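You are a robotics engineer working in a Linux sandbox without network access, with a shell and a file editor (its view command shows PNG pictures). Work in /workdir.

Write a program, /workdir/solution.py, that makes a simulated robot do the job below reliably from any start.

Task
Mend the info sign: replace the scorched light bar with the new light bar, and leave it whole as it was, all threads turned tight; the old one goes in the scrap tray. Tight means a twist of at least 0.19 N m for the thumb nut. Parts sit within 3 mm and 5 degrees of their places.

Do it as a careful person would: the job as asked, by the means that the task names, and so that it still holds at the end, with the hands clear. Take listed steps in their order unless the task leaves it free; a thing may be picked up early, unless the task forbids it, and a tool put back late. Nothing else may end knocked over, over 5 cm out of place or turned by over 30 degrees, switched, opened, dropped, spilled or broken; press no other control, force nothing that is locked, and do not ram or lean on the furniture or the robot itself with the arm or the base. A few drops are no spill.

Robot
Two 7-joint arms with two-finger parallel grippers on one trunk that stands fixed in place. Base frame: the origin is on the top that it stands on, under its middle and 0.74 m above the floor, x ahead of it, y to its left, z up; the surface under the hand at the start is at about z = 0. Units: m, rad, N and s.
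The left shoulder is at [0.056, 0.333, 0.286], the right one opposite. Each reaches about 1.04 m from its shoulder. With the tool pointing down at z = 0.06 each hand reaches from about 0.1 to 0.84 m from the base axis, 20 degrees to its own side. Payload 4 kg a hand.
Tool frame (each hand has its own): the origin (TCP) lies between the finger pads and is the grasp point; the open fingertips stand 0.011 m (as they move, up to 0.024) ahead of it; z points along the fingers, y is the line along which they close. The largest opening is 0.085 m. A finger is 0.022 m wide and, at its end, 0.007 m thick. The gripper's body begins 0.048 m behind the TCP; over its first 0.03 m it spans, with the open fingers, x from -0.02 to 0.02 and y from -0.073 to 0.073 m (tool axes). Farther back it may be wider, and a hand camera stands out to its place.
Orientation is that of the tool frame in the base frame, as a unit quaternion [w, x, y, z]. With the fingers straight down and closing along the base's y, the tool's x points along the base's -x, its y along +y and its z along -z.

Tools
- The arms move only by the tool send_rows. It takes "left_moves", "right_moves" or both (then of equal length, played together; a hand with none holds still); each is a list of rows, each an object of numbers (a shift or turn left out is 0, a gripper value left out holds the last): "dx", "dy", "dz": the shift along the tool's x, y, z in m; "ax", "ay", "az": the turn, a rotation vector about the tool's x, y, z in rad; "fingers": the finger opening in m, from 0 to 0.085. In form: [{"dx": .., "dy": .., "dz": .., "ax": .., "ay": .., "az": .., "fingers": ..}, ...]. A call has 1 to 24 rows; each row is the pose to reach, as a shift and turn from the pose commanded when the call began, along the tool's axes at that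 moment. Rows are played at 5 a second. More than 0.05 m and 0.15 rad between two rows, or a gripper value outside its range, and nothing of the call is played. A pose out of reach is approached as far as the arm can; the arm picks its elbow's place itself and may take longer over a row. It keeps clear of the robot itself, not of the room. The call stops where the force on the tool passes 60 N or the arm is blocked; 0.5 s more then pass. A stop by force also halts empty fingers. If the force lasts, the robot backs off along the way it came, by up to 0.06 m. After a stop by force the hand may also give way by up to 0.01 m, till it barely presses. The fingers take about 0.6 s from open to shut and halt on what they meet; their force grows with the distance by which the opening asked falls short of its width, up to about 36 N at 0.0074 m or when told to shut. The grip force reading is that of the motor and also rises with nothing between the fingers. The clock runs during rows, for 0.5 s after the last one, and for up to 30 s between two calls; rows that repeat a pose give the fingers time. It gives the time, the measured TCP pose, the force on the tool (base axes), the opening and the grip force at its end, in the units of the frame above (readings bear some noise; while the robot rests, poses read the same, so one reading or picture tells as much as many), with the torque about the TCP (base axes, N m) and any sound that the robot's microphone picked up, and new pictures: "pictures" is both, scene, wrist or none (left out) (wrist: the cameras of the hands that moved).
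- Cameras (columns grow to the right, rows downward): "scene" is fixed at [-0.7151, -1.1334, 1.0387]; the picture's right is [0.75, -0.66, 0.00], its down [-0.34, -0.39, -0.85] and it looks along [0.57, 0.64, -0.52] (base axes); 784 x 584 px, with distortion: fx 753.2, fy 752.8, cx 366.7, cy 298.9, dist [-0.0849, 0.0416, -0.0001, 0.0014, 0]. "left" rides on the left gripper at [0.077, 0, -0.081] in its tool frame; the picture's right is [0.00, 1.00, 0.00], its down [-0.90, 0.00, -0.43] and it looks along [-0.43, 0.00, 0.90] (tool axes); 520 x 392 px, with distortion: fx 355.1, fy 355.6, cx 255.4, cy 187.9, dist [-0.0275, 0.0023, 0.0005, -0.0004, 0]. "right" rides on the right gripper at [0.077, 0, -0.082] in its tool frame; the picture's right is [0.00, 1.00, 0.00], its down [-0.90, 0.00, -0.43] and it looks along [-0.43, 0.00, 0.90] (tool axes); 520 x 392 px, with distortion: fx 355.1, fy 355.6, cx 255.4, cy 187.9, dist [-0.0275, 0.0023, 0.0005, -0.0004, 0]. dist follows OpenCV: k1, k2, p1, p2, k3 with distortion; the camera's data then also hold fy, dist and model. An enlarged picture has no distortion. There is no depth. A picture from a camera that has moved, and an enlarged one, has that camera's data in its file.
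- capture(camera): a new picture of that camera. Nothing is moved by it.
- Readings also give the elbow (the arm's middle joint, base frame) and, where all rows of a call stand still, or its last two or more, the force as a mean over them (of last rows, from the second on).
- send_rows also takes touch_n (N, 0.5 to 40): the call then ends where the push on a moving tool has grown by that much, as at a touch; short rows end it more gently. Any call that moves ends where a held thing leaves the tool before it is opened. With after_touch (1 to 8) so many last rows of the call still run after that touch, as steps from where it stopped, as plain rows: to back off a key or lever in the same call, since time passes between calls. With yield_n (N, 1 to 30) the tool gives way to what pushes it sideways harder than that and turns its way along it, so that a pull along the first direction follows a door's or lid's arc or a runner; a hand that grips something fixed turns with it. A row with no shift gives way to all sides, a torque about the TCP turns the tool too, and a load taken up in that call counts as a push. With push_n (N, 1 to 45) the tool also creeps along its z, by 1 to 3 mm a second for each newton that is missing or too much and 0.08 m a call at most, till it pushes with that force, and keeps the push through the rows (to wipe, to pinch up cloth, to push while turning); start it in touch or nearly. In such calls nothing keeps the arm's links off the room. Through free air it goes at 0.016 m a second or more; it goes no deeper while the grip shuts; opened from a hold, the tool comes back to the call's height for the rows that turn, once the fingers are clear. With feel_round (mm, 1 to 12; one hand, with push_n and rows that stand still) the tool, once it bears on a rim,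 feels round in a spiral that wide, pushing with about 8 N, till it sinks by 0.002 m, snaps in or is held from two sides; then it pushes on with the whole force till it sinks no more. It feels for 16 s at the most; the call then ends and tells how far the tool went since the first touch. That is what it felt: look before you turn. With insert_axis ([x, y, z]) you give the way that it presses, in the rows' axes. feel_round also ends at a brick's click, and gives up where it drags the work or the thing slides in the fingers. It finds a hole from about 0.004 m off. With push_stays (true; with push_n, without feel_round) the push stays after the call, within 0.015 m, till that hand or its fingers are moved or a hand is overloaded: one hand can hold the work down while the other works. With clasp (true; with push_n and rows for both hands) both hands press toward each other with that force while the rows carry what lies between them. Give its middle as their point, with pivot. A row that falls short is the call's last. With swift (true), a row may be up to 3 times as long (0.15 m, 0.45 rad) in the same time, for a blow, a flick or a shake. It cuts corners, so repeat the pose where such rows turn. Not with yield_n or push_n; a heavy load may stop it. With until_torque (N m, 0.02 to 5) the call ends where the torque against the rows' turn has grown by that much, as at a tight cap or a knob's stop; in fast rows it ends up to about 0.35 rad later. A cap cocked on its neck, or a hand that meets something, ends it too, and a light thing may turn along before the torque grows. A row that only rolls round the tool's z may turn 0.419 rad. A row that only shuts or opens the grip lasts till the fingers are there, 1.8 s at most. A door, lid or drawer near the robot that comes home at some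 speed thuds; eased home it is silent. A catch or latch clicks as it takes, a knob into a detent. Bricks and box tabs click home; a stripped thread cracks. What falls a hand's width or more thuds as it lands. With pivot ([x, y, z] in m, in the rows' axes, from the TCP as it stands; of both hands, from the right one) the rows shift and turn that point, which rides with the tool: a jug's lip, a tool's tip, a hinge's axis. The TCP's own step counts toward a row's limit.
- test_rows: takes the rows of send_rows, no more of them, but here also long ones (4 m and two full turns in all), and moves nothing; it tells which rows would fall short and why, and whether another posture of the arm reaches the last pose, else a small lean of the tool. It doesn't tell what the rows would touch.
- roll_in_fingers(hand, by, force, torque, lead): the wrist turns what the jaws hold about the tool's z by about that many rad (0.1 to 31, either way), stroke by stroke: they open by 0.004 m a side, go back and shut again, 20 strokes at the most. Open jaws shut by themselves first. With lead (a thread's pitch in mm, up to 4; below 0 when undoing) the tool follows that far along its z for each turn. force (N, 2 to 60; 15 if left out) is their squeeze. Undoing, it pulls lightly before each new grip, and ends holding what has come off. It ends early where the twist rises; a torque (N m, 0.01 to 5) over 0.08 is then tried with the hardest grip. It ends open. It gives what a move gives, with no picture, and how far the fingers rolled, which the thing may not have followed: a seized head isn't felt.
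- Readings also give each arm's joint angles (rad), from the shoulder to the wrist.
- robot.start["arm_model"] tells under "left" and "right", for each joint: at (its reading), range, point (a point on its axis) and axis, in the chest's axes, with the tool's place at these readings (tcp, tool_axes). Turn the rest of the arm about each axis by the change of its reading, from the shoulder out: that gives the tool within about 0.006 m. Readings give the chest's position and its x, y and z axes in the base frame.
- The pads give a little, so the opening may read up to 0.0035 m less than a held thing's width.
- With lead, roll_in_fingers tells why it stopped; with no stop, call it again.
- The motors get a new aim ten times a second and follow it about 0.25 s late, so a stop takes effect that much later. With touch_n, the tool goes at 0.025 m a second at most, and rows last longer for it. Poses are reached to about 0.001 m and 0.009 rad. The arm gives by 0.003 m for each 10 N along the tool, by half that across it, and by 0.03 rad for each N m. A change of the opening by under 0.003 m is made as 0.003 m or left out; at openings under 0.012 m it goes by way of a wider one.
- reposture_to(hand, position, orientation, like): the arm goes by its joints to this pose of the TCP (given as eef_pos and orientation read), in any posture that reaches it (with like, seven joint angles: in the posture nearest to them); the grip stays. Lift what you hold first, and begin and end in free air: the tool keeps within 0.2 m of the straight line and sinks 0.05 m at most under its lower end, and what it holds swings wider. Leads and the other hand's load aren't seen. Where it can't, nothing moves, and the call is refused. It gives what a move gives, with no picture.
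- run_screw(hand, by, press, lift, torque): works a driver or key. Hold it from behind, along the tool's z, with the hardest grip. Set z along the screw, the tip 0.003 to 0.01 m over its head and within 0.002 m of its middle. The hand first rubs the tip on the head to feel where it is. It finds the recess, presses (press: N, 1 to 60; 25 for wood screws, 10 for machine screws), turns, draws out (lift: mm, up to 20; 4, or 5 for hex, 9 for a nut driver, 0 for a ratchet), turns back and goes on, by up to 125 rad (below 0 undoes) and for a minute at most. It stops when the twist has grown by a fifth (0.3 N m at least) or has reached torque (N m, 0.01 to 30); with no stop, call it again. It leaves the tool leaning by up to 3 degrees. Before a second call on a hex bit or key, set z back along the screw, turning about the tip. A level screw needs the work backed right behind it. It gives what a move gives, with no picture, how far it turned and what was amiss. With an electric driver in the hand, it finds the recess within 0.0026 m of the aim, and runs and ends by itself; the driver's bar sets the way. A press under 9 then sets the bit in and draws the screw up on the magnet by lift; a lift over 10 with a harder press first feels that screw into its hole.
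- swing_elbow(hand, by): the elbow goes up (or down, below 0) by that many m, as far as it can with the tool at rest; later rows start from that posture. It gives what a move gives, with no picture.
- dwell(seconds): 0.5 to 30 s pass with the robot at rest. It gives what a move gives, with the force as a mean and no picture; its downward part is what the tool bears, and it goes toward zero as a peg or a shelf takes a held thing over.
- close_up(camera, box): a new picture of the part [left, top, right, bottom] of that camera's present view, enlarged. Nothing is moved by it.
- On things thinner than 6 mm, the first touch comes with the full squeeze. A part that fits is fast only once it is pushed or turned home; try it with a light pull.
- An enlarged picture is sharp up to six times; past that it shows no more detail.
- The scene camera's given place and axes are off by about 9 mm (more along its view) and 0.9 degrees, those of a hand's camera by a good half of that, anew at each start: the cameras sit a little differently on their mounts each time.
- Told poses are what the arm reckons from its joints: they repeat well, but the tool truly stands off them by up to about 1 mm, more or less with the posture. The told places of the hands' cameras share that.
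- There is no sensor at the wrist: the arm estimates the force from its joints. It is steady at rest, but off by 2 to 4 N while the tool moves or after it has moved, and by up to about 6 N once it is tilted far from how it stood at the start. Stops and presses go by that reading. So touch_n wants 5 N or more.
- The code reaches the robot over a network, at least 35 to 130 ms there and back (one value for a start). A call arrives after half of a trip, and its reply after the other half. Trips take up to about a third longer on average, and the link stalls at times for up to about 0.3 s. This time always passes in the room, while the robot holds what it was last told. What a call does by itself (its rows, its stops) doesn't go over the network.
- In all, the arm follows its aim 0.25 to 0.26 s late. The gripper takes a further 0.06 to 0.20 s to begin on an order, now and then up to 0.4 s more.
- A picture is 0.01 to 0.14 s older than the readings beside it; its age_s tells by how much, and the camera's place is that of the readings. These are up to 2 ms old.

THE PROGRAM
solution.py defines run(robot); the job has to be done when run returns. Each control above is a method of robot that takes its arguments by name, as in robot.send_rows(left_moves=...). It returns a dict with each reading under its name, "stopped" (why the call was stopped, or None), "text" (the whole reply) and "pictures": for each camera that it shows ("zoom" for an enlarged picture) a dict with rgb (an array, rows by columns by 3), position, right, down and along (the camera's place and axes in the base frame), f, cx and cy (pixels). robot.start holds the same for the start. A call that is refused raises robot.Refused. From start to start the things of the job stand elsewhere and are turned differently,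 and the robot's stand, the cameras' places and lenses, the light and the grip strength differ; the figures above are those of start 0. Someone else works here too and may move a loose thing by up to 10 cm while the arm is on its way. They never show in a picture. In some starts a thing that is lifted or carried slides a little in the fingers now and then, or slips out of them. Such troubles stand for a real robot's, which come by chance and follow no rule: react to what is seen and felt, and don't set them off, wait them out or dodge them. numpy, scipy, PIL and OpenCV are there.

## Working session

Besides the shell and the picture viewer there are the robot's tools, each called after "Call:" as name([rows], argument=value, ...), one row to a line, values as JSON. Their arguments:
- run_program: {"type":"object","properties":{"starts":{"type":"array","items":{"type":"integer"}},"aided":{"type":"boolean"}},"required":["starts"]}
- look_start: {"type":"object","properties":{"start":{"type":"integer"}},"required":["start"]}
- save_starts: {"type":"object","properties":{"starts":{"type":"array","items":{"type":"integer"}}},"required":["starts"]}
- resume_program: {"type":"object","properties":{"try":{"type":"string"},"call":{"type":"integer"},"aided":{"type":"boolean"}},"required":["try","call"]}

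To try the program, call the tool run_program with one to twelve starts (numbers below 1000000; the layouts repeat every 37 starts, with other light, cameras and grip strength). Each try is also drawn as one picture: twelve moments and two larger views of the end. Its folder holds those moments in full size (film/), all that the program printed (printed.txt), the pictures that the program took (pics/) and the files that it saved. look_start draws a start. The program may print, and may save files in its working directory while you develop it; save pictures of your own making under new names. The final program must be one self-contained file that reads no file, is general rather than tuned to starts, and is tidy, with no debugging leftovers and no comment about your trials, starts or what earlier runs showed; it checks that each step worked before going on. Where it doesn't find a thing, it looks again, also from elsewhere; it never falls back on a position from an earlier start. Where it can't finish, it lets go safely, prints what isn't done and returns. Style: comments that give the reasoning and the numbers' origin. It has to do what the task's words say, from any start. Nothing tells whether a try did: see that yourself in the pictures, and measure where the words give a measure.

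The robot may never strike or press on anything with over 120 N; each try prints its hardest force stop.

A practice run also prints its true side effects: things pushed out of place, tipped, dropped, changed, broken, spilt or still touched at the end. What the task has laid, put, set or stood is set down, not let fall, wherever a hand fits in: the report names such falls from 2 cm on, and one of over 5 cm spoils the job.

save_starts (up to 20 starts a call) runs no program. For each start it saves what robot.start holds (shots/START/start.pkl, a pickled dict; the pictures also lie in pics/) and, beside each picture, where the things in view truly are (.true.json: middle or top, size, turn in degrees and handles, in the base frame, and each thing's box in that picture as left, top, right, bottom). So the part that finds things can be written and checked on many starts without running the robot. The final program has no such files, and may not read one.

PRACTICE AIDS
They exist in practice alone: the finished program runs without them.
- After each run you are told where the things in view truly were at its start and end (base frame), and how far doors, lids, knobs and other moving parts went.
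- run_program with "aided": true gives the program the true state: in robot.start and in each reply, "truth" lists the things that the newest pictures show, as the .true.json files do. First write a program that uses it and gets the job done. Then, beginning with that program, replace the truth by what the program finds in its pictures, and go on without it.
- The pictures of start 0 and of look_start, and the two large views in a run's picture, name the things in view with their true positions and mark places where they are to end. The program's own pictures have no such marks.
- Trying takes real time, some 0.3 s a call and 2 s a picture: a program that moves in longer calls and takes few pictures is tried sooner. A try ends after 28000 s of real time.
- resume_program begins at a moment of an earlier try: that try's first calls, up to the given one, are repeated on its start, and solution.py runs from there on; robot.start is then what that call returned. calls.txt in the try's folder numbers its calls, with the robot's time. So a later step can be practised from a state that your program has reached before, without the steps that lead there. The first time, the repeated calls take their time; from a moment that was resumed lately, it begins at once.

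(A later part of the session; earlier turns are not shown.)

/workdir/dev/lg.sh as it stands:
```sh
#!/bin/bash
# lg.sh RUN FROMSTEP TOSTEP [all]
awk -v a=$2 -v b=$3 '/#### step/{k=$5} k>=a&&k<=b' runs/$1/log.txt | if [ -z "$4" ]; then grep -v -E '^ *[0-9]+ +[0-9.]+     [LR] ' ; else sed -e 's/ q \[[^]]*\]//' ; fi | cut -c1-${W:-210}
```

```bash
cd /workdir; grep -H "TROUBLE\|####" runs/042_*/log.txt | cut -c6-110; dev/lg.sh 042_start5 2 2 all | cut -c1-230
```

```text
042_start25/log.txt:   0    0.0 #### step 1 cpu 1
042_start25/log.txt:  61  168.2 #### step 2 cpu 15
042_start25/log.txt:  61  168.2 #### step 3 cpu 15
042_start25/log.txt: 106  292.0 #### step 4 cpu 16
042_start25/log.txt: 154  427.4 #### step 5 cpu 17
042_start25/log.txt: 174  450.0 #### step 6 cpu 17
042_start25/log.txt: 194  473.6 #### step 7 cpu 18
042_start25/log.txt: 196  475.8 #### step 8 cpu 18
042_start25/log.txt: 222  512.2 #### step 9 cpu 19
042_start25/log.txt: 277  589.8 #### step 10 cpu 25
042_start25/log.txt: 285  613.8 #### step 11 cpu 26
042_start25/log.txt: 292  632.9 #### step 12 cpu 26
042_start25/log.txt: 323  670.7 #### step 13 cpu 27
042_start25/log.txt: 335  686.6 TROUBLE the frame slipped out of the fingers
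042_start25/log.txt: 378  779.3 TROUBLE the frame didn't go into its place
042_start25/log.txt: 418  821.3 #### step 14 cpu 39
042_start25/log.txt: 664 1219.1 #### step 15 cpu 41
042_start25/log.txt: 674 1235.4 TROUBLE the fingers didn't close on the thumb nut
042_start25/log.txt: 752 1410.4 #### step 16 cpu 45
042_start5/log.txt:   0    0.0 #### step 1 cpu 0
042_start5/log.txt:  71  207.2 #### step 2 cpu 15
042_start5/log.txt:  86  224.9 #### step 3 cpu 16
042_start5/log.txt: 130  344.0 #### step 4 cpu 17
042_start5/log.txt: 178  470.9 #### step 5 cpu 17
042_start5/log.txt: 201  504.2 #### step 6 cpu 18
042_start5/log.txt: 221  532.6 #### step 7 cpu 19
042_start5/log.txt: 223  535.3 #### step 8 cpu 19
042_start5/log.txt: 249  576.7 #### step 9 cpu 20
042_start5/log.txt: 281  619.9 #### step 10 cpu 21
042_start5/log.txt: 291  644.5 #### step 11 cpu 21
042_start5/log.txt: 301  669.1 #### step 12 cpu 21
042_start5/log.txt: 329  699.2 #### step 13 cpu 22
042_start5/log.txt: 360  743.9 #### step 14 cpu 23
042_start5/log.txt: 415  868.3 #### step 15 cpu 24
042_start5/log.txt: 443  926.3 TROUBLE the nut is no longer on its stud
042_start5/log.txt: 512 1066.8 TROUBLE the thumb nut slipped out of the fingers
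042_start5/log.txt: 688 1468.1 #### step 16 cpu 43
042_start9/log.txt:   0    0.0 #### step 1 cpu 1
042_start9/log.txt:  72  214.9 #### step 2 cpu 15
042_start9/log.txt:  72  214.9 #### step 3 cpu 15
042_start9/log.txt: 116  334.5 #### step 4 cpu 16
042_start9/log.txt: 164  459.0 #### step 5 cpu 17
042_start9/log.txt: 187  493.6 #### step 6 cpu 18
042_start9/log.txt: 208  524.0 #### step 7 cpu 18
042_start9/log.txt: 210  526.6 #### step 8 cpu 18
042_start9/log.txt: 236  567.6 #### step 9 cpu 19
042_start9/log.txt: 268  609.0 #### step 10 cpu 20
042_start9/log.txt: 278  634.3 #### step 11 cpu 21
042_start9/log.txt: 288  659.0 #### step 12 cpu 21
042_start9/log.txt: 316  690.0 #### step 13 cpu 22
042_start9/log.txt: 344  724.3 #### step 14 cpu 23
042_start9/log.txt: 399  852.5 #### step 15 cpu 23
042_start9/log.txt: 463 1005.0 #### step 16 cpu 24
  71  207.2 #### step 2 cpu 15
  71  207.2 == make_room
  71  207.2 == choose face 
  71  207.2    choose = 0.005 right (-0.0 -15.0 32.0 | 0.00 -0.00 -90.00) (330.8 220.7 35.7 | -0.15 0.01 -34.51)
  71  207.2 == close_in right face 
  72  208.5     R swin  {'by': 0.3} -> (160.7 -110.4 199.6 | -0.25 -0.04 -145.81) F [-0.4 -2.8 -1.6] Tz 0.02 w 0.0851  TEXT ['right hand out of reach, approached as far as the arm can: row 1']
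  73  212.1     R repo   -> (297.2 209.1 167.4 | -0.00 -0.26 -124.72) F [-1.5 -2.7  0.6] Tz -0.22 w 0.0851  
  74  212.1 measure sign (305.1 222.0 0.5 | 0.02 0.15 -34.26) d [-1.21  0.78  0.48  0.02  0.15  0.25] s1.00 n363 fits 1 TRUE [305. 221.] z0 y-34.0 t0
  74  212.1 measure face (305.2 221.9 36.6 | 0.01 0.09 -34.29) d [ 0.01  0.02  0.08  0.01  0.09 -0.02] s0.99 n160 fits 1 TRUE [305. 221.] z36 y-34.0 t0
  75  213.2     R send 2x{'dx': 0.0004, 'dy': -0.0005, 'dz': 0.0638, 'ax': 0.0015, 'ay': 0.0047, 'az': -0.0075}  -> (297.3 209.5 104.2 | -0.05 -0.10 -124.21) F [-2.1 -3.5 -1.3] Tz -0.1 w 0.0851  
  76  213.2 measure face (305.0 221.3 36.0 | -0.03 0.09 -34.42) d [ 0.14 -0.62 -0.5  -0.03  0.09 -0.14] s1.00 n160 fits 1 TRUE [305. 221.] z36 y-34.0 t0
  77  214.6     R send 1x{'fingers': 0.034}  -> (297.0 209.1 103.9 | -0.05 -0.10 -124.21) F [-1.7 -2.7 -1.6] Tz -0.09 w 0.0337  
  78  216.6     R send 1x{'dx': -0.0003, 'dy': -0.0002, 'dz': 0.0359, 'ax': 0.0007, 'ay': 0.0013, 'az': 0.0038} {'touch_n': 8} -> (297.0 209.0 67.7 | -0.01 -0.26 -124.31) F [-2.9 -1.4 -1.9] Tz -0.11 w 0.0337  
  79  217.8     R send 1x{'fingers': 0.0}  -> (296.8 208.9 67.3 | 0.16 0.30 -124.21) F [-3.3 -2.6 -2.5] Tz -0.1 w 0.022  
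  80  220.1     R send 9x{'dx': 0.0133, 'dy': 0.0219, 'dz': 0.0009}  -> (317.5 209.1 67.2 | -0.26 0.01 -123.69) F [-8.5 -2.1 -1.3] Tz 0.14 w 0.022  
  80  220.1 == let_go right 
  81  221.9     R send 1x{'fingers': 0.034}  -> (317.6 209.2 67.4 | -0.30 0.16 -123.69) F [-2.5 -1.9 -1.4] Tz -0.04 w 0.0344  
  82  222.7     R send 1x{'dx': 0.0001, 'dy': -0.0002, 'dz': -0.035}  -> (321.9 207.4 103.1 | -0.30 0.16 -124.21) F [-1.9 -2.3  0.1] Tz -0.13 w 0.0344  
  83  223.9     R send 1x{'fingers': 0.085}  -> (322.0 208.0 102.1 | -0.30 0.16 -124.21) F [-2.  -2.3  0.3] Tz -0.2 w 0.0851  
  85  224.9     R send 2x{'dx': 0.0002, 'dy': -0.0003, 'dz': -0.065}  -> (321.7 207.2 167.7 | -0.30 0.16 -124.21) F [-1.5 -1.8 -1.5] Tz -0.24 w 0.0851  
  86  224.9    let_go =  
  86  224.9 measure sign (325.5 221.9 0.2 | -0.19 0.38 -33.74) d [-0.13 -0.34  0.18 -0.19  0.38  0.52] s1.00 n529 fits 1 TRUE [325. 222.] z0 y-34.0 t0
  86  224.9 == choose frame  
  86  224.9    choose = 1.3261 left (45.0 78.5 26.5 | 0.00 -0.00 180.00) (380.0 510.0 0.0 | 0.00 -0.00 -30.00)
```

```bash
cd /workdir; ls; ls runs | tail -20; wc -l src/*.py
```

```text
dev
pics
runs
shots
solution.py
src
src_027
src_040
src_042
start0
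036_start0
037_start0
038_start0
039_start0
040_start1
040_start11
040_start13
040_start17
040_start2
040_start21
040_start25
040_start4
040_start5
040_start6
040_start8
040_start9
041_start5
042_start25
042_start5
042_start9
   65 src/a_geometry.py
  172 src/b_shapes.py
  281 src/c_vision.py
  313 src/d_arm.py
  928 src/e_job.py
 1759 total
```

```bash
cd /workdir; cat src/a_geometry.py src/b_shapes.py
```

```text
import functools
import itertools

import cv2
import numpy as np
from scipy.spatial.transform import Rotation

MM = 0.001
DEG = np.pi / 180
UP = np.array([0.0, 0.0, 1.0])


# ---------------------------------------------------------------- geometry
# A pose is a 4 x 4 matrix; lengths are in m, in the base frame unless said otherwise.

def motion(shift=(0, 0, 0), turn=(0, 0, 0)):
    pose = np.eye(4)
    pose[:3, :3] = cv2.Rodrigues(np.array(turn, float))[0]
    pose[:3, 3] = shift
    return pose


def level(x, y, z=0.0, yaw=0.0):
    return motion((x, y, z), (0, 0, yaw))


def inverse(pose):
    back = np.eye(4)
    back[:3, :3] = pose[:3, :3].T
    back[:3, 3] = -pose[:3, :3].T @ pose[:3, 3]
    return back


def apply(pose, points):
    return np.asarray(points, float) @ pose[:3, :3].T + pose[:3, 3]


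def shifted(pose, by):
    return motion(by) @ pose


def raised(pose, height):
    return shifted(pose, height * UP)


def step_between(start, end):
    """Shift and rotation vector that lead from one pose to another, in the first one's axes."""
    step = inverse(start) @ end
    return np.r_[step[:3, 3], Rotation.from_matrix(step[:3, :3]).as_rotvec()]


def yaw_of(pose):
    return np.arctan2(pose[1, 0] - pose[0, 1], pose[0, 0] + pose[1, 1])


def tilt_of(pose):
    return np.arccos(np.clip(pose[2, 2], -1, 1))


def wrap(angle):
    return (angle + np.pi) % (2 * np.pi) - np.pi


def length(vector):
    return np.linalg.norm(vector, axis=-1)


# ---------------------------------------------------------------- the parts
# Sizes were measured in the hand cameras' pictures. A part's origin lies under its middle, at
# the height of its underside; x runs along its length, and the dot of the "i" is towards +y.

RED, GREEN, BLUE, WARMTH, REDNESS, BRASS = range(6)    # the channels in which edges are sought

RIM_Z = 0.040           # top of the housing's rim and lugs: the frame lies here
FACE_Z = 0.036          # the face lies in a recess, flush with the rim
SLOT_Z = 0.005          # the bars lie on the housing's floor
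SLOT_YS = (-0.046, 0.0, 0.046)
STUD_X, STUD_TOP = 0.145, 0.054
EAR = 0.005             # thickness of the frame's ears, on which the nuts bear
RAIL_Y, RAIL_WIDTH, RAIL_TOP = 0.0785, 0.013, 0.013
NUT_RADIUS, NUT_HEIGHT = 0.0125, 0.016
BAR = np.array([0.18, 0.018, 0.015])
LED_XS = (np.arange(8) - 3.5) * 0.022
TRAY_FLOOR, TRAY_TOP = 0.004, 0.028
SHEET_WIDTH, SHEET_TOP, SHEET_LEAN, SHEET_FOOT = 0.42, 0.265, 0.135, 0.195


def rectangle(half_x, half_y, x=0.0, y=0.0):
    return np.array([(-1, -1), (1, -1), (1, 1), (-1, 1), (-1, -1)]) * (half_x, half_y) + (x, y)


def circle(radius, x=0.0, y=0.0):
    angles = np.linspace(0, 2 * np.pi, 73)
    return radius * np.c_[np.cos(angles), np.sin(angles)] + (x, y)


def along(path, gap):
    """Evenly spaced points on a path, and its direction at each."""
    path = np.asarray(path, float)
    legs = np.diff(path, axis=0)
    marks = np.r_[0, np.cumsum(length(legs))]
    count = max(1, round(marks[-1] / gap))
    places = (np.arange(count) + 0.5) * marks[-1] / count
    leg = np.searchsorted(marks, places) - 1
    ways = legs[leg] / length(legs[leg])[:, None]
    return path[leg] + ways * (places - marks[leg])[:, None], ways


def outline(path, low, high, channel, sign, gap=0.004):
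    """Points along an edge: x, y, outward normal, heights of the wall's foot and top, the channel
    that shows the edge, and whether the inside (left of the path) is higher (+1) or lower in it."""
    points, ways = along(path, gap)
    return np.c_[points, ways[:, 1], -ways[:, 0], np.tile((low, high, channel, sign), (len(points), 1))]


def both_ends(edges):
    return np.r_[edges, edges * (-1, -1, -1, -1, 1, 1, 1, 1)]


def box(half_x, half_y, low, high, x=0.0, y=0.0):
    return [(x - half_x, y - half_y, low), (x + half_x, y + half_y, high)]


class Shape:
    """What a part looks like: its edges, and boxes that stand for its body. `turn` is the angle
    after which it looks the same again. `freedom` holds a fit back in those of the six directions
    that its edges tell badly, and `slack` widens the tolerance for an outline that is only rough."""

    def __init__(self, edges, boxes, turn=2 * np.pi, freedom=(1, 1, 1, 1, 1, 1), slack=1):
        self.edges = np.vstack([np.zeros((0, 8)), *edges])
        self.boxes = np.array(boxes, float).reshape(-1, 2, 3)
        self.turn, self.freedom, self.slack = turn, np.array(freedom), slack
        self.size = tuple(self.boxes.ravel())

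    def at(self, pose):
        """The same shape at a level pose, in which it is turned little or end for end."""
        edges, turn = self.edges.copy(), level(0, 0, 0, yaw_of(pose))[:2, :2]
        edges[:, :2] = edges[:, :2] @ turn.T + pose[:2, 3]
        edges[:, 2:4] = edges[:, 2:4] @ turn.T
        edges[:, 4:6] += pose[2, 3]
        return Shape([edges], np.sort(self.boxes * (*np.sign(np.diag(turn)), 1), 1) + pose[:3, 3])

    def corners(self):
        return np.array([corner for low, high in self.boxes for corner in itertools.product(*zip(low, high))])

    def __add__(self, other):
        return Shape([self.edges, other.edges], np.r_[self.boxes, other.boxes])

    def seen_from(self, eye):
        """The outline's points, their directions, and their channels and signs. A wall that faces
        the eye is bounded by its foot, one that faces away by its top."""
        edges = self.edges
        facing = np.sum((eye[:2] - edges[:, :2]) * edges[:, 2:4], 1) > 0
        return (np.c_[edges[:, :2], np.where(facing, edges[:, 4], edges[:, 5])],
                np.c_[-edges[:, 3], edges[:, 2], np.zeros(len(edges))], edges[:, 6:])


class Drum(Shape):
    """A convex shape: from any side, its outline is the hull of its two rims."""

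    def seen_from(self, eye):
        rims = np.r_[self.edges[:, [0, 1, 4]], self.edges[:, [0, 1, 5]]]
        turned = Rotation.align_vectors([UP], [eye])[0].apply(rims)
        image = turned[:, :2] / (length(eye) - turned[:, 2:])
        hull = cv2.convexHull(image.astype(np.float32), returnPoints=False).ravel()
        points, ways = along(rims[np.r_[hull, hull[0]]], 0.002)
        return points, ways, np.tile(self.edges[0, 6:], (len(points), 1))


# The frame's corners are bevelled, which shortens its walls by about 0.4 mm at either end.
FRAME = Shape(
    [outline(rectangle(0.1119, 0.0719)[::-1], 0.0005, 0.0127, RED, -1),
     both_ends(outline([(0.125, 0.022), (0.125, 0.085), (-0.125, 0.085), (-0.125, 0.022)],
                       0.0005, 0.0127, RED, -1)),
     both_ends(outline([(0.130, -0.018), (0.160, -0.018), (0.160, 0.018), (0.130, 0.018)],
                       0.0005, 0.0048, RED, -1))],
    [box(0.125, 0.0065, 0, RAIL_TOP, y=y) for y in (-RAIL_Y, RAIL_Y)]
    + [box(0.0065, 0.085, 0, RAIL_TOP, x=x) for x in (-0.1185, 0.1185)]
    + [box(0.0175, 0.018, 0, EAR, x=x) for x in (-0.1425, 0.1425)])
FACE = Shape(
    [outline(circle(0.064), 0.004, 0.004, RED, -1),
     outline(rectangle(0.0108, 0.0298, y=-0.015), 0.004, 0.0215, RED, 1),
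     outline(circle(0.0119, y=0.036), 0.004, 0.0215, RED, 1)],
    [box(0.1215, 0.0815, 0, 0.004), box(0.011, 0.030, 0.004, 0.0215, y=-0.015),
     box(0.009, 0.009, 0.004, 0.0215, y=0.036)])
# The nut's top has a chamfer, so its outline lies a little lower. Its edge shifts by a pixel with
# what lies behind it, and one view tells neither its height nor its tilt.
NUT = Drum([outline(circle(NUT_RADIUS), 0, NUT_HEIGHT - 0.0006, BRASS, 1, gap=0.0015)],
           [box(0.009, 0.009, 0, NUT_HEIGHT)], turn=0, freedom=(1, 1, 0.25, 0.01, 0.01, 0.001), slack=1.5)
SIGN = FRAME.at(level(0, 0, RIM_Z)) + FACE.at(level(0, 0, FACE_Z))
# The housing's bright walls mirror the bench, so its outline is always that of its top.
HOUSING = Shape(
    [both_ends(outline([(0.125, 0.022), (0.125, 0.085), (-0.125, 0.085), (-0.125, 0.022)],
                       RIM_Z, RIM_Z, WARMTH, -1)),
     both_ends(outline([(0.130, -0.018), (0.1596, -0.018), (0.1596, 0.018), (0.130, 0.018)],
                       0.0396, 0.0396, WARMTH, -1))],
    [box(0.003, 0.085, 0, RIM_Z, x=x) for x in (-0.122, 0.122)]
    + [box(0.125, 0.003, 0, RIM_Z, y=y) for y in (-0.082, 0.082)]
    + [box(0.017, 0.018, 0, 0.0396, x=x) for x in (-0.1425, 0.1425)])
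CRADLES = Shape(
    [both_ends(outline([(0.070, -0.0126), (0.0936, -0.0126), (0.0936, 0.0126), (0.070, 0.0126),
                        (0.070, 0.0096), (0.0906, 0.0096), (0.0906, -0.0096), (0.070, -0.0096),
                        (0.070, -0.0126)], 0, 0.0075, RED, -1, gap=0.002))],
    [box(0.011, 0.0015, 0, 0.007, x=x, y=y) for x in (-0.082, 0.082) for y in (-0.0111, 0.0111)]
    + [box(0.0015, 0.0126, 0, 0.007, x=x) for x in (-0.0921, 0.0921)])
# A bar's walls mirror their surroundings, but its white top stands out everywhere.
bar_outline = functools.partial(outline, low=BAR[2], high=BAR[2], channel=BLUE)
bar_shape = functools.partial(Shape, boxes=[box(*BAR[:2] / 2, 0, BAR[2])], turn=np.pi, freedom=(1, 1, 1, 0.05, 1, 1))
NEW_BAR = bar_shape([bar_outline(rectangle(0.0894, 0.0084), sign=1, gap=0.006)]
                    + [bar_outline(rectangle(0.0036, 0.0037, x=x), sign=-1, gap=0.0036) for x in LED_XS])
# Of the scorched bar only the ends are white; the burn lies between them, and the diodes are dark.
OLD_BAR = bar_shape([both_ends(np.vstack([
    bar_outline([(0.066, -0.0085), (0.0897, -0.0085), (0.0897, 0.0085), (0.066, 0.0085)], sign=1),
    bar_outline([(0.075, -0.0037), (0.0806, -0.0037), (0.0806, 0.0037), (0.075, 0.0037)], sign=-1, gap=0.002),
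    bar_outline(rectangle(0.0036, 0.0038, x=LED_XS[-2]), sign=-1, gap=0.0036, channel=RED),
    bar_outline([(-0.0715, -0.0035), (-0.067, -0.0057), (-0.0617, -0.0074),
                 (0.0617, -0.0074), (0.067, -0.0057), (0.0715, -0.0035)], sign=-1)]))])
# A bar on its side or back shows bare metal, which is mostly brighter than what lies beside it.
# Either way it is within 1.5 mm of a square rod.
ROD = BAR[1:].mean()
BARE_BAR = bar_shape([outline(rectangle(0.0895, ROD / 2), ROD, ROD, BLUE, 1)], slack=1.5)
# The tray narrows under its rim, so the foot of a wall looks higher than it is.
TRAY = Shape([both_ends(outline(side, 0.006, TRAY_TOP - MM, REDNESS, 1, gap=0.005))
              for side in ([(-0.11, -0.0545), (0.11, -0.0545)], [(0.1195, -0.045), (0.1195, 0.045)])],
             [box(0.0015, 0.054, 0, TRAY_TOP - MM, x=x) for x in (-0.118, 0.118)]
             + [box(0.119, 0.0015, 0, TRAY_TOP - MM, y=y) for y in (-0.053, 0.053)],
             turn=np.pi, freedom=(1, 1, 0.005, 0.005, 0.005, 1), slack=2)
# The leaflet is an A3 sheet that leans back towards +y; its origin is the middle of its foot. It is
# brighter than all round it, but only its colour tells its edge from the lines printed on it.
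SHEET_EDGES = np.vstack(
    [outline([(-SHEET_WIDTH / 2, 0), (SHEET_WIDTH / 2, 0)], 0, 0, BLUE, 1, gap=0.01),
     outline([(SHEET_WIDTH / 2, SHEET_LEAN), (-SHEET_WIDTH / 2, SHEET_LEAN)], SHEET_TOP, SHEET_TOP,
             BLUE, 1, gap=0.01)]
    + [outline([(side * SHEET_WIDTH / 2, share * SHEET_LEAN + side * y) for y in (-MM, MM)],
               share * SHEET_TOP, share * SHEET_TOP, BLUE, 1)
       for side in (-1, 1) for share in np.linspace(0.02, 0.98, 25)])
LEAFLET = Shape([SHEET_EDGES, [(*edge[:6], WARMTH, -1) for edge in SHEET_EDGES]], [], slack=2)
```

```bash
cd /workdir; cat src/c_vision.py
```

```text
# ---------------------------------------------------------------- seeing

class Camera:
    """What is learnt about a camera: how it truly sits on its mount, and its colour cast."""

    def __init__(self):
        self.mount = np.eye(4)
        self.gain = np.ones(3, np.float32)


def finger_reach(opening):
    """How far the fingertips stand ahead of the TCP (the linkage swings them on an arc)."""
    return np.interp(opening, (0.025, 0.05, 0.085), (0.024, 0.021, 0.011))


class View:
    def __init__(self, picture, camera, tool=None, opening=0.0):
        self.camera, self.tool = camera, tool
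        self.told = np.eye(4)
        self.told[:3] = np.transpose([picture[key] for key in ("right", "down", "along", "position")])
        self.focal = np.array([picture["f"], picture.get("fy", picture["f"])])
        self.centre = np.array([picture["cx"], picture["cy"]])
        self.dist = np.r_[picture.get("dist", []), np.zeros(4)][:4]
        self.rgb = np.asarray(picture["rgb"], np.float32) / 255
        self.size = np.array(self.rgb.shape[1::-1])
        self.opening = opening
        self.refresh()

    def refresh(self):
        """Works out what depends on the camera's calibration."""
        self.pose = self.told @ self.camera.mount
        red, green, blue = cv2.split(cv2.GaussianBlur(self.rgb * self.camera.gain, (0, 0), 0.7))
        # Wood has 1.38 times as much green as blue, brass far more. That channel is capped, so that
        # a nut's dark wall and bright top look alike.
        self.channels = np.array([red, green, blue, (red - blue) / (red + blue + 0.05),
                                  (red - green) / (red + green + 0.05),
                                  np.minimum(1.5 * (green - 1.38 * blue), 0.12)])
        self.clear = np.ones(self.rgb.shape[:2], np.uint8)
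        if self.tool is not None:
            self.mask_fingers()

    def mask_fingers(self):
        tip, inner = finger_reach(self.opening), self.opening / 2
        pad = [(x, y, z) for x in (-0.012, 0.012) for y in (inner - 0.001, inner + 0.009)
               for z in (tip + 0.001, tip - 0.04)]
        pad += [(x, inner + 0.016, tip - 0.010) for x in (-0.012, 0.012)]
        pad += [(x, inner + 0.022, tip - 0.040) for x in (-0.014, 0.014)]
        link = [(x, y, z) for x in (-0.02, 0.02) for y, z in (
            (inner, tip - 0.036), (inner + 0.022, tip - 0.036), (0.5 * inner + 0.05, -0.045),
            (0.002, -0.055), (0.07, -0.06))]
        for corners, side in itertools.product((pad, link), (1, -1)):
            pixels = self.project(apply(self.tool, np.multiply(corners, (1, side, 1))), lens=False)
            cv2.fillConvexPoly(self.clear, cv2.convexHull(pixels.astype(np.int32)), 0)

    def project(self, points, pose=None, lens=True):
        local = apply(inverse(self.pose if pose is None else pose), points)
        flat = local[..., :2] / np.maximum(local[..., 2:], 0.005)
        if lens:
            k1, k2, p1, p2 = self.dist
            x, y = flat[..., 0], flat[..., 1]
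            r2 = np.minimum(x * x + y * y, 2.0)
            flat = flat * (1 + k1 * r2 + k2 * r2 * r2)[..., None] + np.stack(
                [2 * p1 * x * y + p2 * (r2 + 2 * x * x), p1 * (r2 + 2 * y * y) + 2 * p2 * x * y], -1)
        return flat * self.focal + self.centre

    def shows(self, pixels, border=1):
        inside = np.all((pixels > border) & (pixels < self.size - 1 - border), -1)
        column, row = np.moveaxis(np.clip(pixels, 0, self.size - 1).astype(int), -1, 0)
        return inside & (self.clear[row, column] > 0)

    def sample(self, channel, pixels):
        return cv2.remap(self.channels[channel], pixels.astype(np.float32), None, cv2.INTER_LINEAR,
                         borderMode=cv2.BORDER_REPLICATE)


class Thing:
    """A shape at a pose. After a fit, `shown` is the number of its edge points in view, and
    `support` the share of them that were found where that pose puts them."""

    def __init__(self, shape, pose, name=""):
        self.shape, self.pose, self.name = shape, pose, name
        self.support, self.shown = 0.0, 0
        self.rest = 0.0      # the height at which it lies level; None if that isn't known
        self.lost = False

    def gaps(self, points):
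        """The distance from each point to its body."""
        local = apply(inverse(self.pose), points)
        return np.min([length(local - np.clip(local, low, high)) for low, high in self.shape.boxes], 0)

    def hides(self, eye, points):
        """Which lines from the eye to the points pass through its body."""
        back = inverse(self.pose)
        start = apply(back, eye)
        ray = apply(back, points) - start
        shrunk = self.shape.boxes + np.array([[0.4 * MM], [-0.4 * MM]])
        ends = (shrunk - start)[:, :, None] / np.where(abs(ray) < 1e-9, 1e-9, ray)
        enter, leave = ends.min(1).max(-1), ends.max(1).min(-1)
        return np.any((enter < leave) & (enter < 1) & (leave > 0), 0)


def hidden(view, points, things):
    """Which points lie behind any of the things."""
    behind = np.zeros(len(points), bool)
    for thing in things:
        behind |= thing.hides(view.pose[:3, 3], points)
    return behind


def visible_edges(view, thing, others):
    """A thing's outline in a view: points in its own frame, their pixels, the outward normals in
    the picture, channels and signs."""
    points, ways, kinds = thing.shape.seen_from(apply(inverse(thing.pose), view.pose[:3, 3]))
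    world = apply(thing.pose, points)
    pixels = view.project(world)
    keep = view.shows(pixels, 3) & ~hidden(view, world, [thing, *others])
    ahead = view.project(apply(thing.pose, points + MM * ways))[keep] - pixels[keep]
    normals = np.c_[-ahead[:, 1], ahead[:, 0]] / length(ahead)[:, None]
    return points[keep], pixels[keep], normals, kinds[keep, 0].astype(int), kinds[keep, 1]


def find_edges(view, pixels, normals, channels, signs, reach):
    """How far out along each normal the strongest edge of the right sign lies (pixels), and its
    steepness (change per pixel)."""
    steps = np.arange(-reach - 1.5, reach + 1.6, 0.5)
    line = pixels[:, None] + normals[:, None] * steps[:, None]
    values = np.zeros(line.shape[:2], np.float32)
    for channel in np.unique(channels):
        values[channels == channel] = view.sample(channel, line[channels == channel])
    slope = (values[:, :-4] + values[:, 1:-3] - values[:, 3:-1] - values[:, 4:]) * signs[:, None] / 3
    slope *= view.shows(line[:, :-4]) & view.shows(line[:, 4:])
    steps = steps[2:-2]
    peak = (slope[:, 1:-1] >= slope[:, :-2]) & (slope[:, 1:-1] > slope[:, 2:])
    best = np.argmax(peak * slope[:, 1:-1] * (1 - 0.5 * (steps[1:-1] / reach) ** 2), 1)
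    rows = np.arange(len(best))
    before, top, after = (slope[rows, best + k] for k in range(3))
    between = 0.25 * (before - after) / np.minimum(before - 2 * top + after, -1e-6)
    bloom = 0.17 * signs * (channels <= BLUE)    # blur moves an edge towards its dark side
    return steps[best + 1] + np.clip(between, -0.25, 0.25) - bloom, top * peak[rows, best]


FAINT = 0.012       # the least steepness that counts as an edge: about three times the grain's
LYING = np.array([50 * MM, 50 * MM, 1 * MM, 0.2 * DEG, 0.2 * DEG, 30 * DEG])
LOOSE = np.array([50 * MM, 50 * MM, 20 * MM, 10 * DEG, 10 * DEG, 30 * DEG])
MOUNT = np.array([5 * MM] * 3 + [0.6 * DEG] * 3)    # the stated error of a hand camera's place


def fit(thing, views, spread=LYING, reach=12, others=(), calibrate=False):
    """Moves a thing until its edges lie on those in the views (robust Gauss-Newton, with the search
    narrowing from `reach` pixels). `spread` is how far it may plausibly be from its present pose,
    in its own axes. With `calibrate`, the mount of the views' camera is solved for as well."""
    start, camera = thing.pose, views[0].camera if calibrate else None
    spread = np.r_[spread * thing.shape.freedom, MOUNT if calibrate else []]
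    state = np.zeros(len(spread))
    if calibrate:
        state[6:] = step_between(np.eye(4), camera.mount)

    def project(view, points, state):
        pose = view.told @ motion(state[6:9], state[9:]) if calibrate else view.pose
        return view.project(apply(start @ motion(state[:3], state[3:6]), points), pose)

    finest = 2 * thing.shape.slack
    for reach in [*np.geomspace(reach, finest, 2 + int(2 * np.log2(reach / finest))), finest]:
        slopes, misses, trusts = [np.zeros((0, len(state)))], [[]], [[]]
        for view in views:
            points, pixels, normals, channels, signs = visible_edges(view, thing, others)
            if len(points):
                miss, steepness = find_edges(view, pixels, normals, channels, signs, round(reach))
                slopes.append(np.transpose([
                    np.sum((project(view, points, state + nudge) - pixels) * normals, 1) / 1e-5
                    for nudge in 1e-5 * np.eye(len(state))]))
                misses.append(miss)
                trusts.append((steepness > FAINT) * np.minimum(steepness / (4 * FAINT), 1))
        slopes, misses, trusts = np.vstack(slopes), np.hstack(misses), np.hstack(trusts)
        change = np.zeros(len(state))
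        for scale in np.geomspace(reach, max(reach / 6, 0.4), 6):
            # Neighbouring points share their errors, so each counts as good to 1 pixel only.
            weights = trusts / (1 + ((misses - slopes @ change) / scale) ** 2) ** 2
            change = np.linalg.solve(slopes.T * weights @ slopes + np.diag(spread ** -2.0),
                                     slopes.T * weights @ misses - state / spread ** 2)
        state += change
        thing.pose = start @ motion(state[:3], state[3:6])
        if calibrate:
            camera.mount = motion(state[6:9], state[9:])
            for view in views:
                view.pose = view.told @ camera.mount
    thing.shown = len(misses)
    thing.support = np.sum((trusts > 0) & (abs(misses - slopes @ change) < 0.6 * finest)) / max(thing.shown, 1)
    return thing


class Plan:
    """A map of part of the bench seen from straight above; rows run along y, columns along x."""

    def __init__(self, low, high, cell):
        self.low, self.high, self.cell = np.array(low, float), high, cell
        self.xy = np.stack(np.meshgrid(*[np.arange(a, b, cell) for a, b in zip(low, high)]), -1)

    @classmethod
    def round(cls, point, reach):
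        return cls(point[:2] - reach, point[:2] + reach, 0.002)

    def points(self, height=0.0):
        return np.dstack([self.xy, np.full(self.xy.shape[:2], height)])

    def pixels(self, view, height):
        return view.project(self.points(height))

    def at(self, layer, points):
        """A layer's values under some points; nothing is known beyond the map."""
        cells = np.round((np.asarray(points)[..., :2] - self.low) / self.cell).astype(int)
        within = np.clip(cells, 0, np.array(layer.shape[::-1]) - 1)
        return layer[within[..., 1], within[..., 0]] * np.all(cells == within, -1)

    def slopes(self, views, channel, height, others):
        """The direction of edges at that height, averaged over the views: what lies at another
        height shifts from view to view and fades."""
        total, count = np.zeros(self.xy.shape), 0
        for view in views:
            pixels = self.pixels(view, height)
            shown = view.shows(pixels)
            shown[shown] = ~hidden(view, self.points(height)[shown], others)
            shown = cv2.erode(shown.astype(np.uint8), np.ones((5, 5)))[..., None]
            picture = cv2.GaussianBlur(view.sample(channel, pixels), (0, 0), 1.0)
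            slope = np.dstack(np.gradient(picture)[::-1])
            total = total + shown * slope / (length(slope)[..., None] + 1.5 * FAINT)
            count = count + shown
        return cv2.GaussianBlur((total / np.maximum(count, 1)).astype(np.float32), (0, 0), 0.8)


def search(shape, views, plan, height=0.0, others=(), most=4):
    """The level poses on a plan at which a shape's outline best agrees with the edges in the views,
    best first."""
    edges = shape.edges
    layers = np.c_[edges[:, 6], np.round(edges[:, 5] / 0.03)]
    groups = [edges[np.all(layers == layer, 1)] for layer in np.unique(layers, axis=0)]
    fields = [plan.slopes(views, int(group[0, 6]), height + group[:, 4:6].mean(), others) for group in groups]
    half = int(length(edges[:, :2]).max() / plan.cell) + 2
    fields = [np.pad(field, ((half, half), (half, half), (0, 0))) for field in fields]
    yaws = np.linspace(0, shape.turn, int(shape.turn * half / 2.5) + 1, endpoint=False)
    best, best_yaw = np.full(plan.xy.shape[:2], -1.0), np.zeros(plan.xy.shape[:2])
    for yaw in yaws:
        rotation, score = level(0, 0, 0, yaw)[:2, :2].T, 0
        for group, field in zip(groups, fields):
            columns, rows = np.round(group[:, :2] @ rotation / plan.cell).astype(int).T + half
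            pattern = np.zeros((2 * half + 1, 2 * half + 1, 2), np.float32)
            np.add.at(pattern, (rows, columns), -group[:, 7:] * group[:, 2:4] @ rotation / len(edges))
            score = score + cv2.matchTemplate(field, pattern, cv2.TM_CCORR)
        best_yaw[score > best] = yaw
        best = np.maximum(best, score)
    poses = []
    for _ in range(most):
        peak = np.unravel_index(np.argmax(best), best.shape)
        poses.append(level(*plan.xy[peak], height, best_yaw[peak]))
        covered = abs(apply(inverse(poses[-1]), plan.points())[..., :2]) < abs(edges[:, :2]).max(0) + plan.cell
        best[covered.all(-1)] = -1
    return poses


def balance_colours(camera, views):
    """Most of what a hand sees is the wooden bench; the colour cast is undone by giving that wood
    the colour it has in neutral light."""
    colours = np.vstack([view.rgb[view.clear > 0][::7] for view in views])
    warm = colours[colours[:, 0] > 1.2 * colours[:, 2]]
    camera.gain = (np.array([0.60, 0.51, 0.37]) / np.median(warm, 0)).astype(np.float32)
    for view in views:
        view.refresh()


def bare_bench(views, plan):
    """Where most of the views that show a spot show wood."""
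    votes = np.zeros(plan.xy.shape[:2])
    for view in views:
        pixels = plan.pixels(view, 0.0)
        red, warmth, redness = (view.sample(channel, pixels) for channel in (RED, WARMTH, REDNESS))
        grain = np.sqrt(np.maximum(cv2.blur(red * red, (5, 5)) - cv2.blur(red, (5, 5)) ** 2, 0)) / (red + 0.05)
        wood = (abs(warmth - 0.23) < 0.1) & (abs(redness - 0.078) < 0.035) & (red > 0.25) & (grain < 0.1)
        votes += view.shows(pixels) * np.where(wood, 1.01, -1)
    return votes > 0
```

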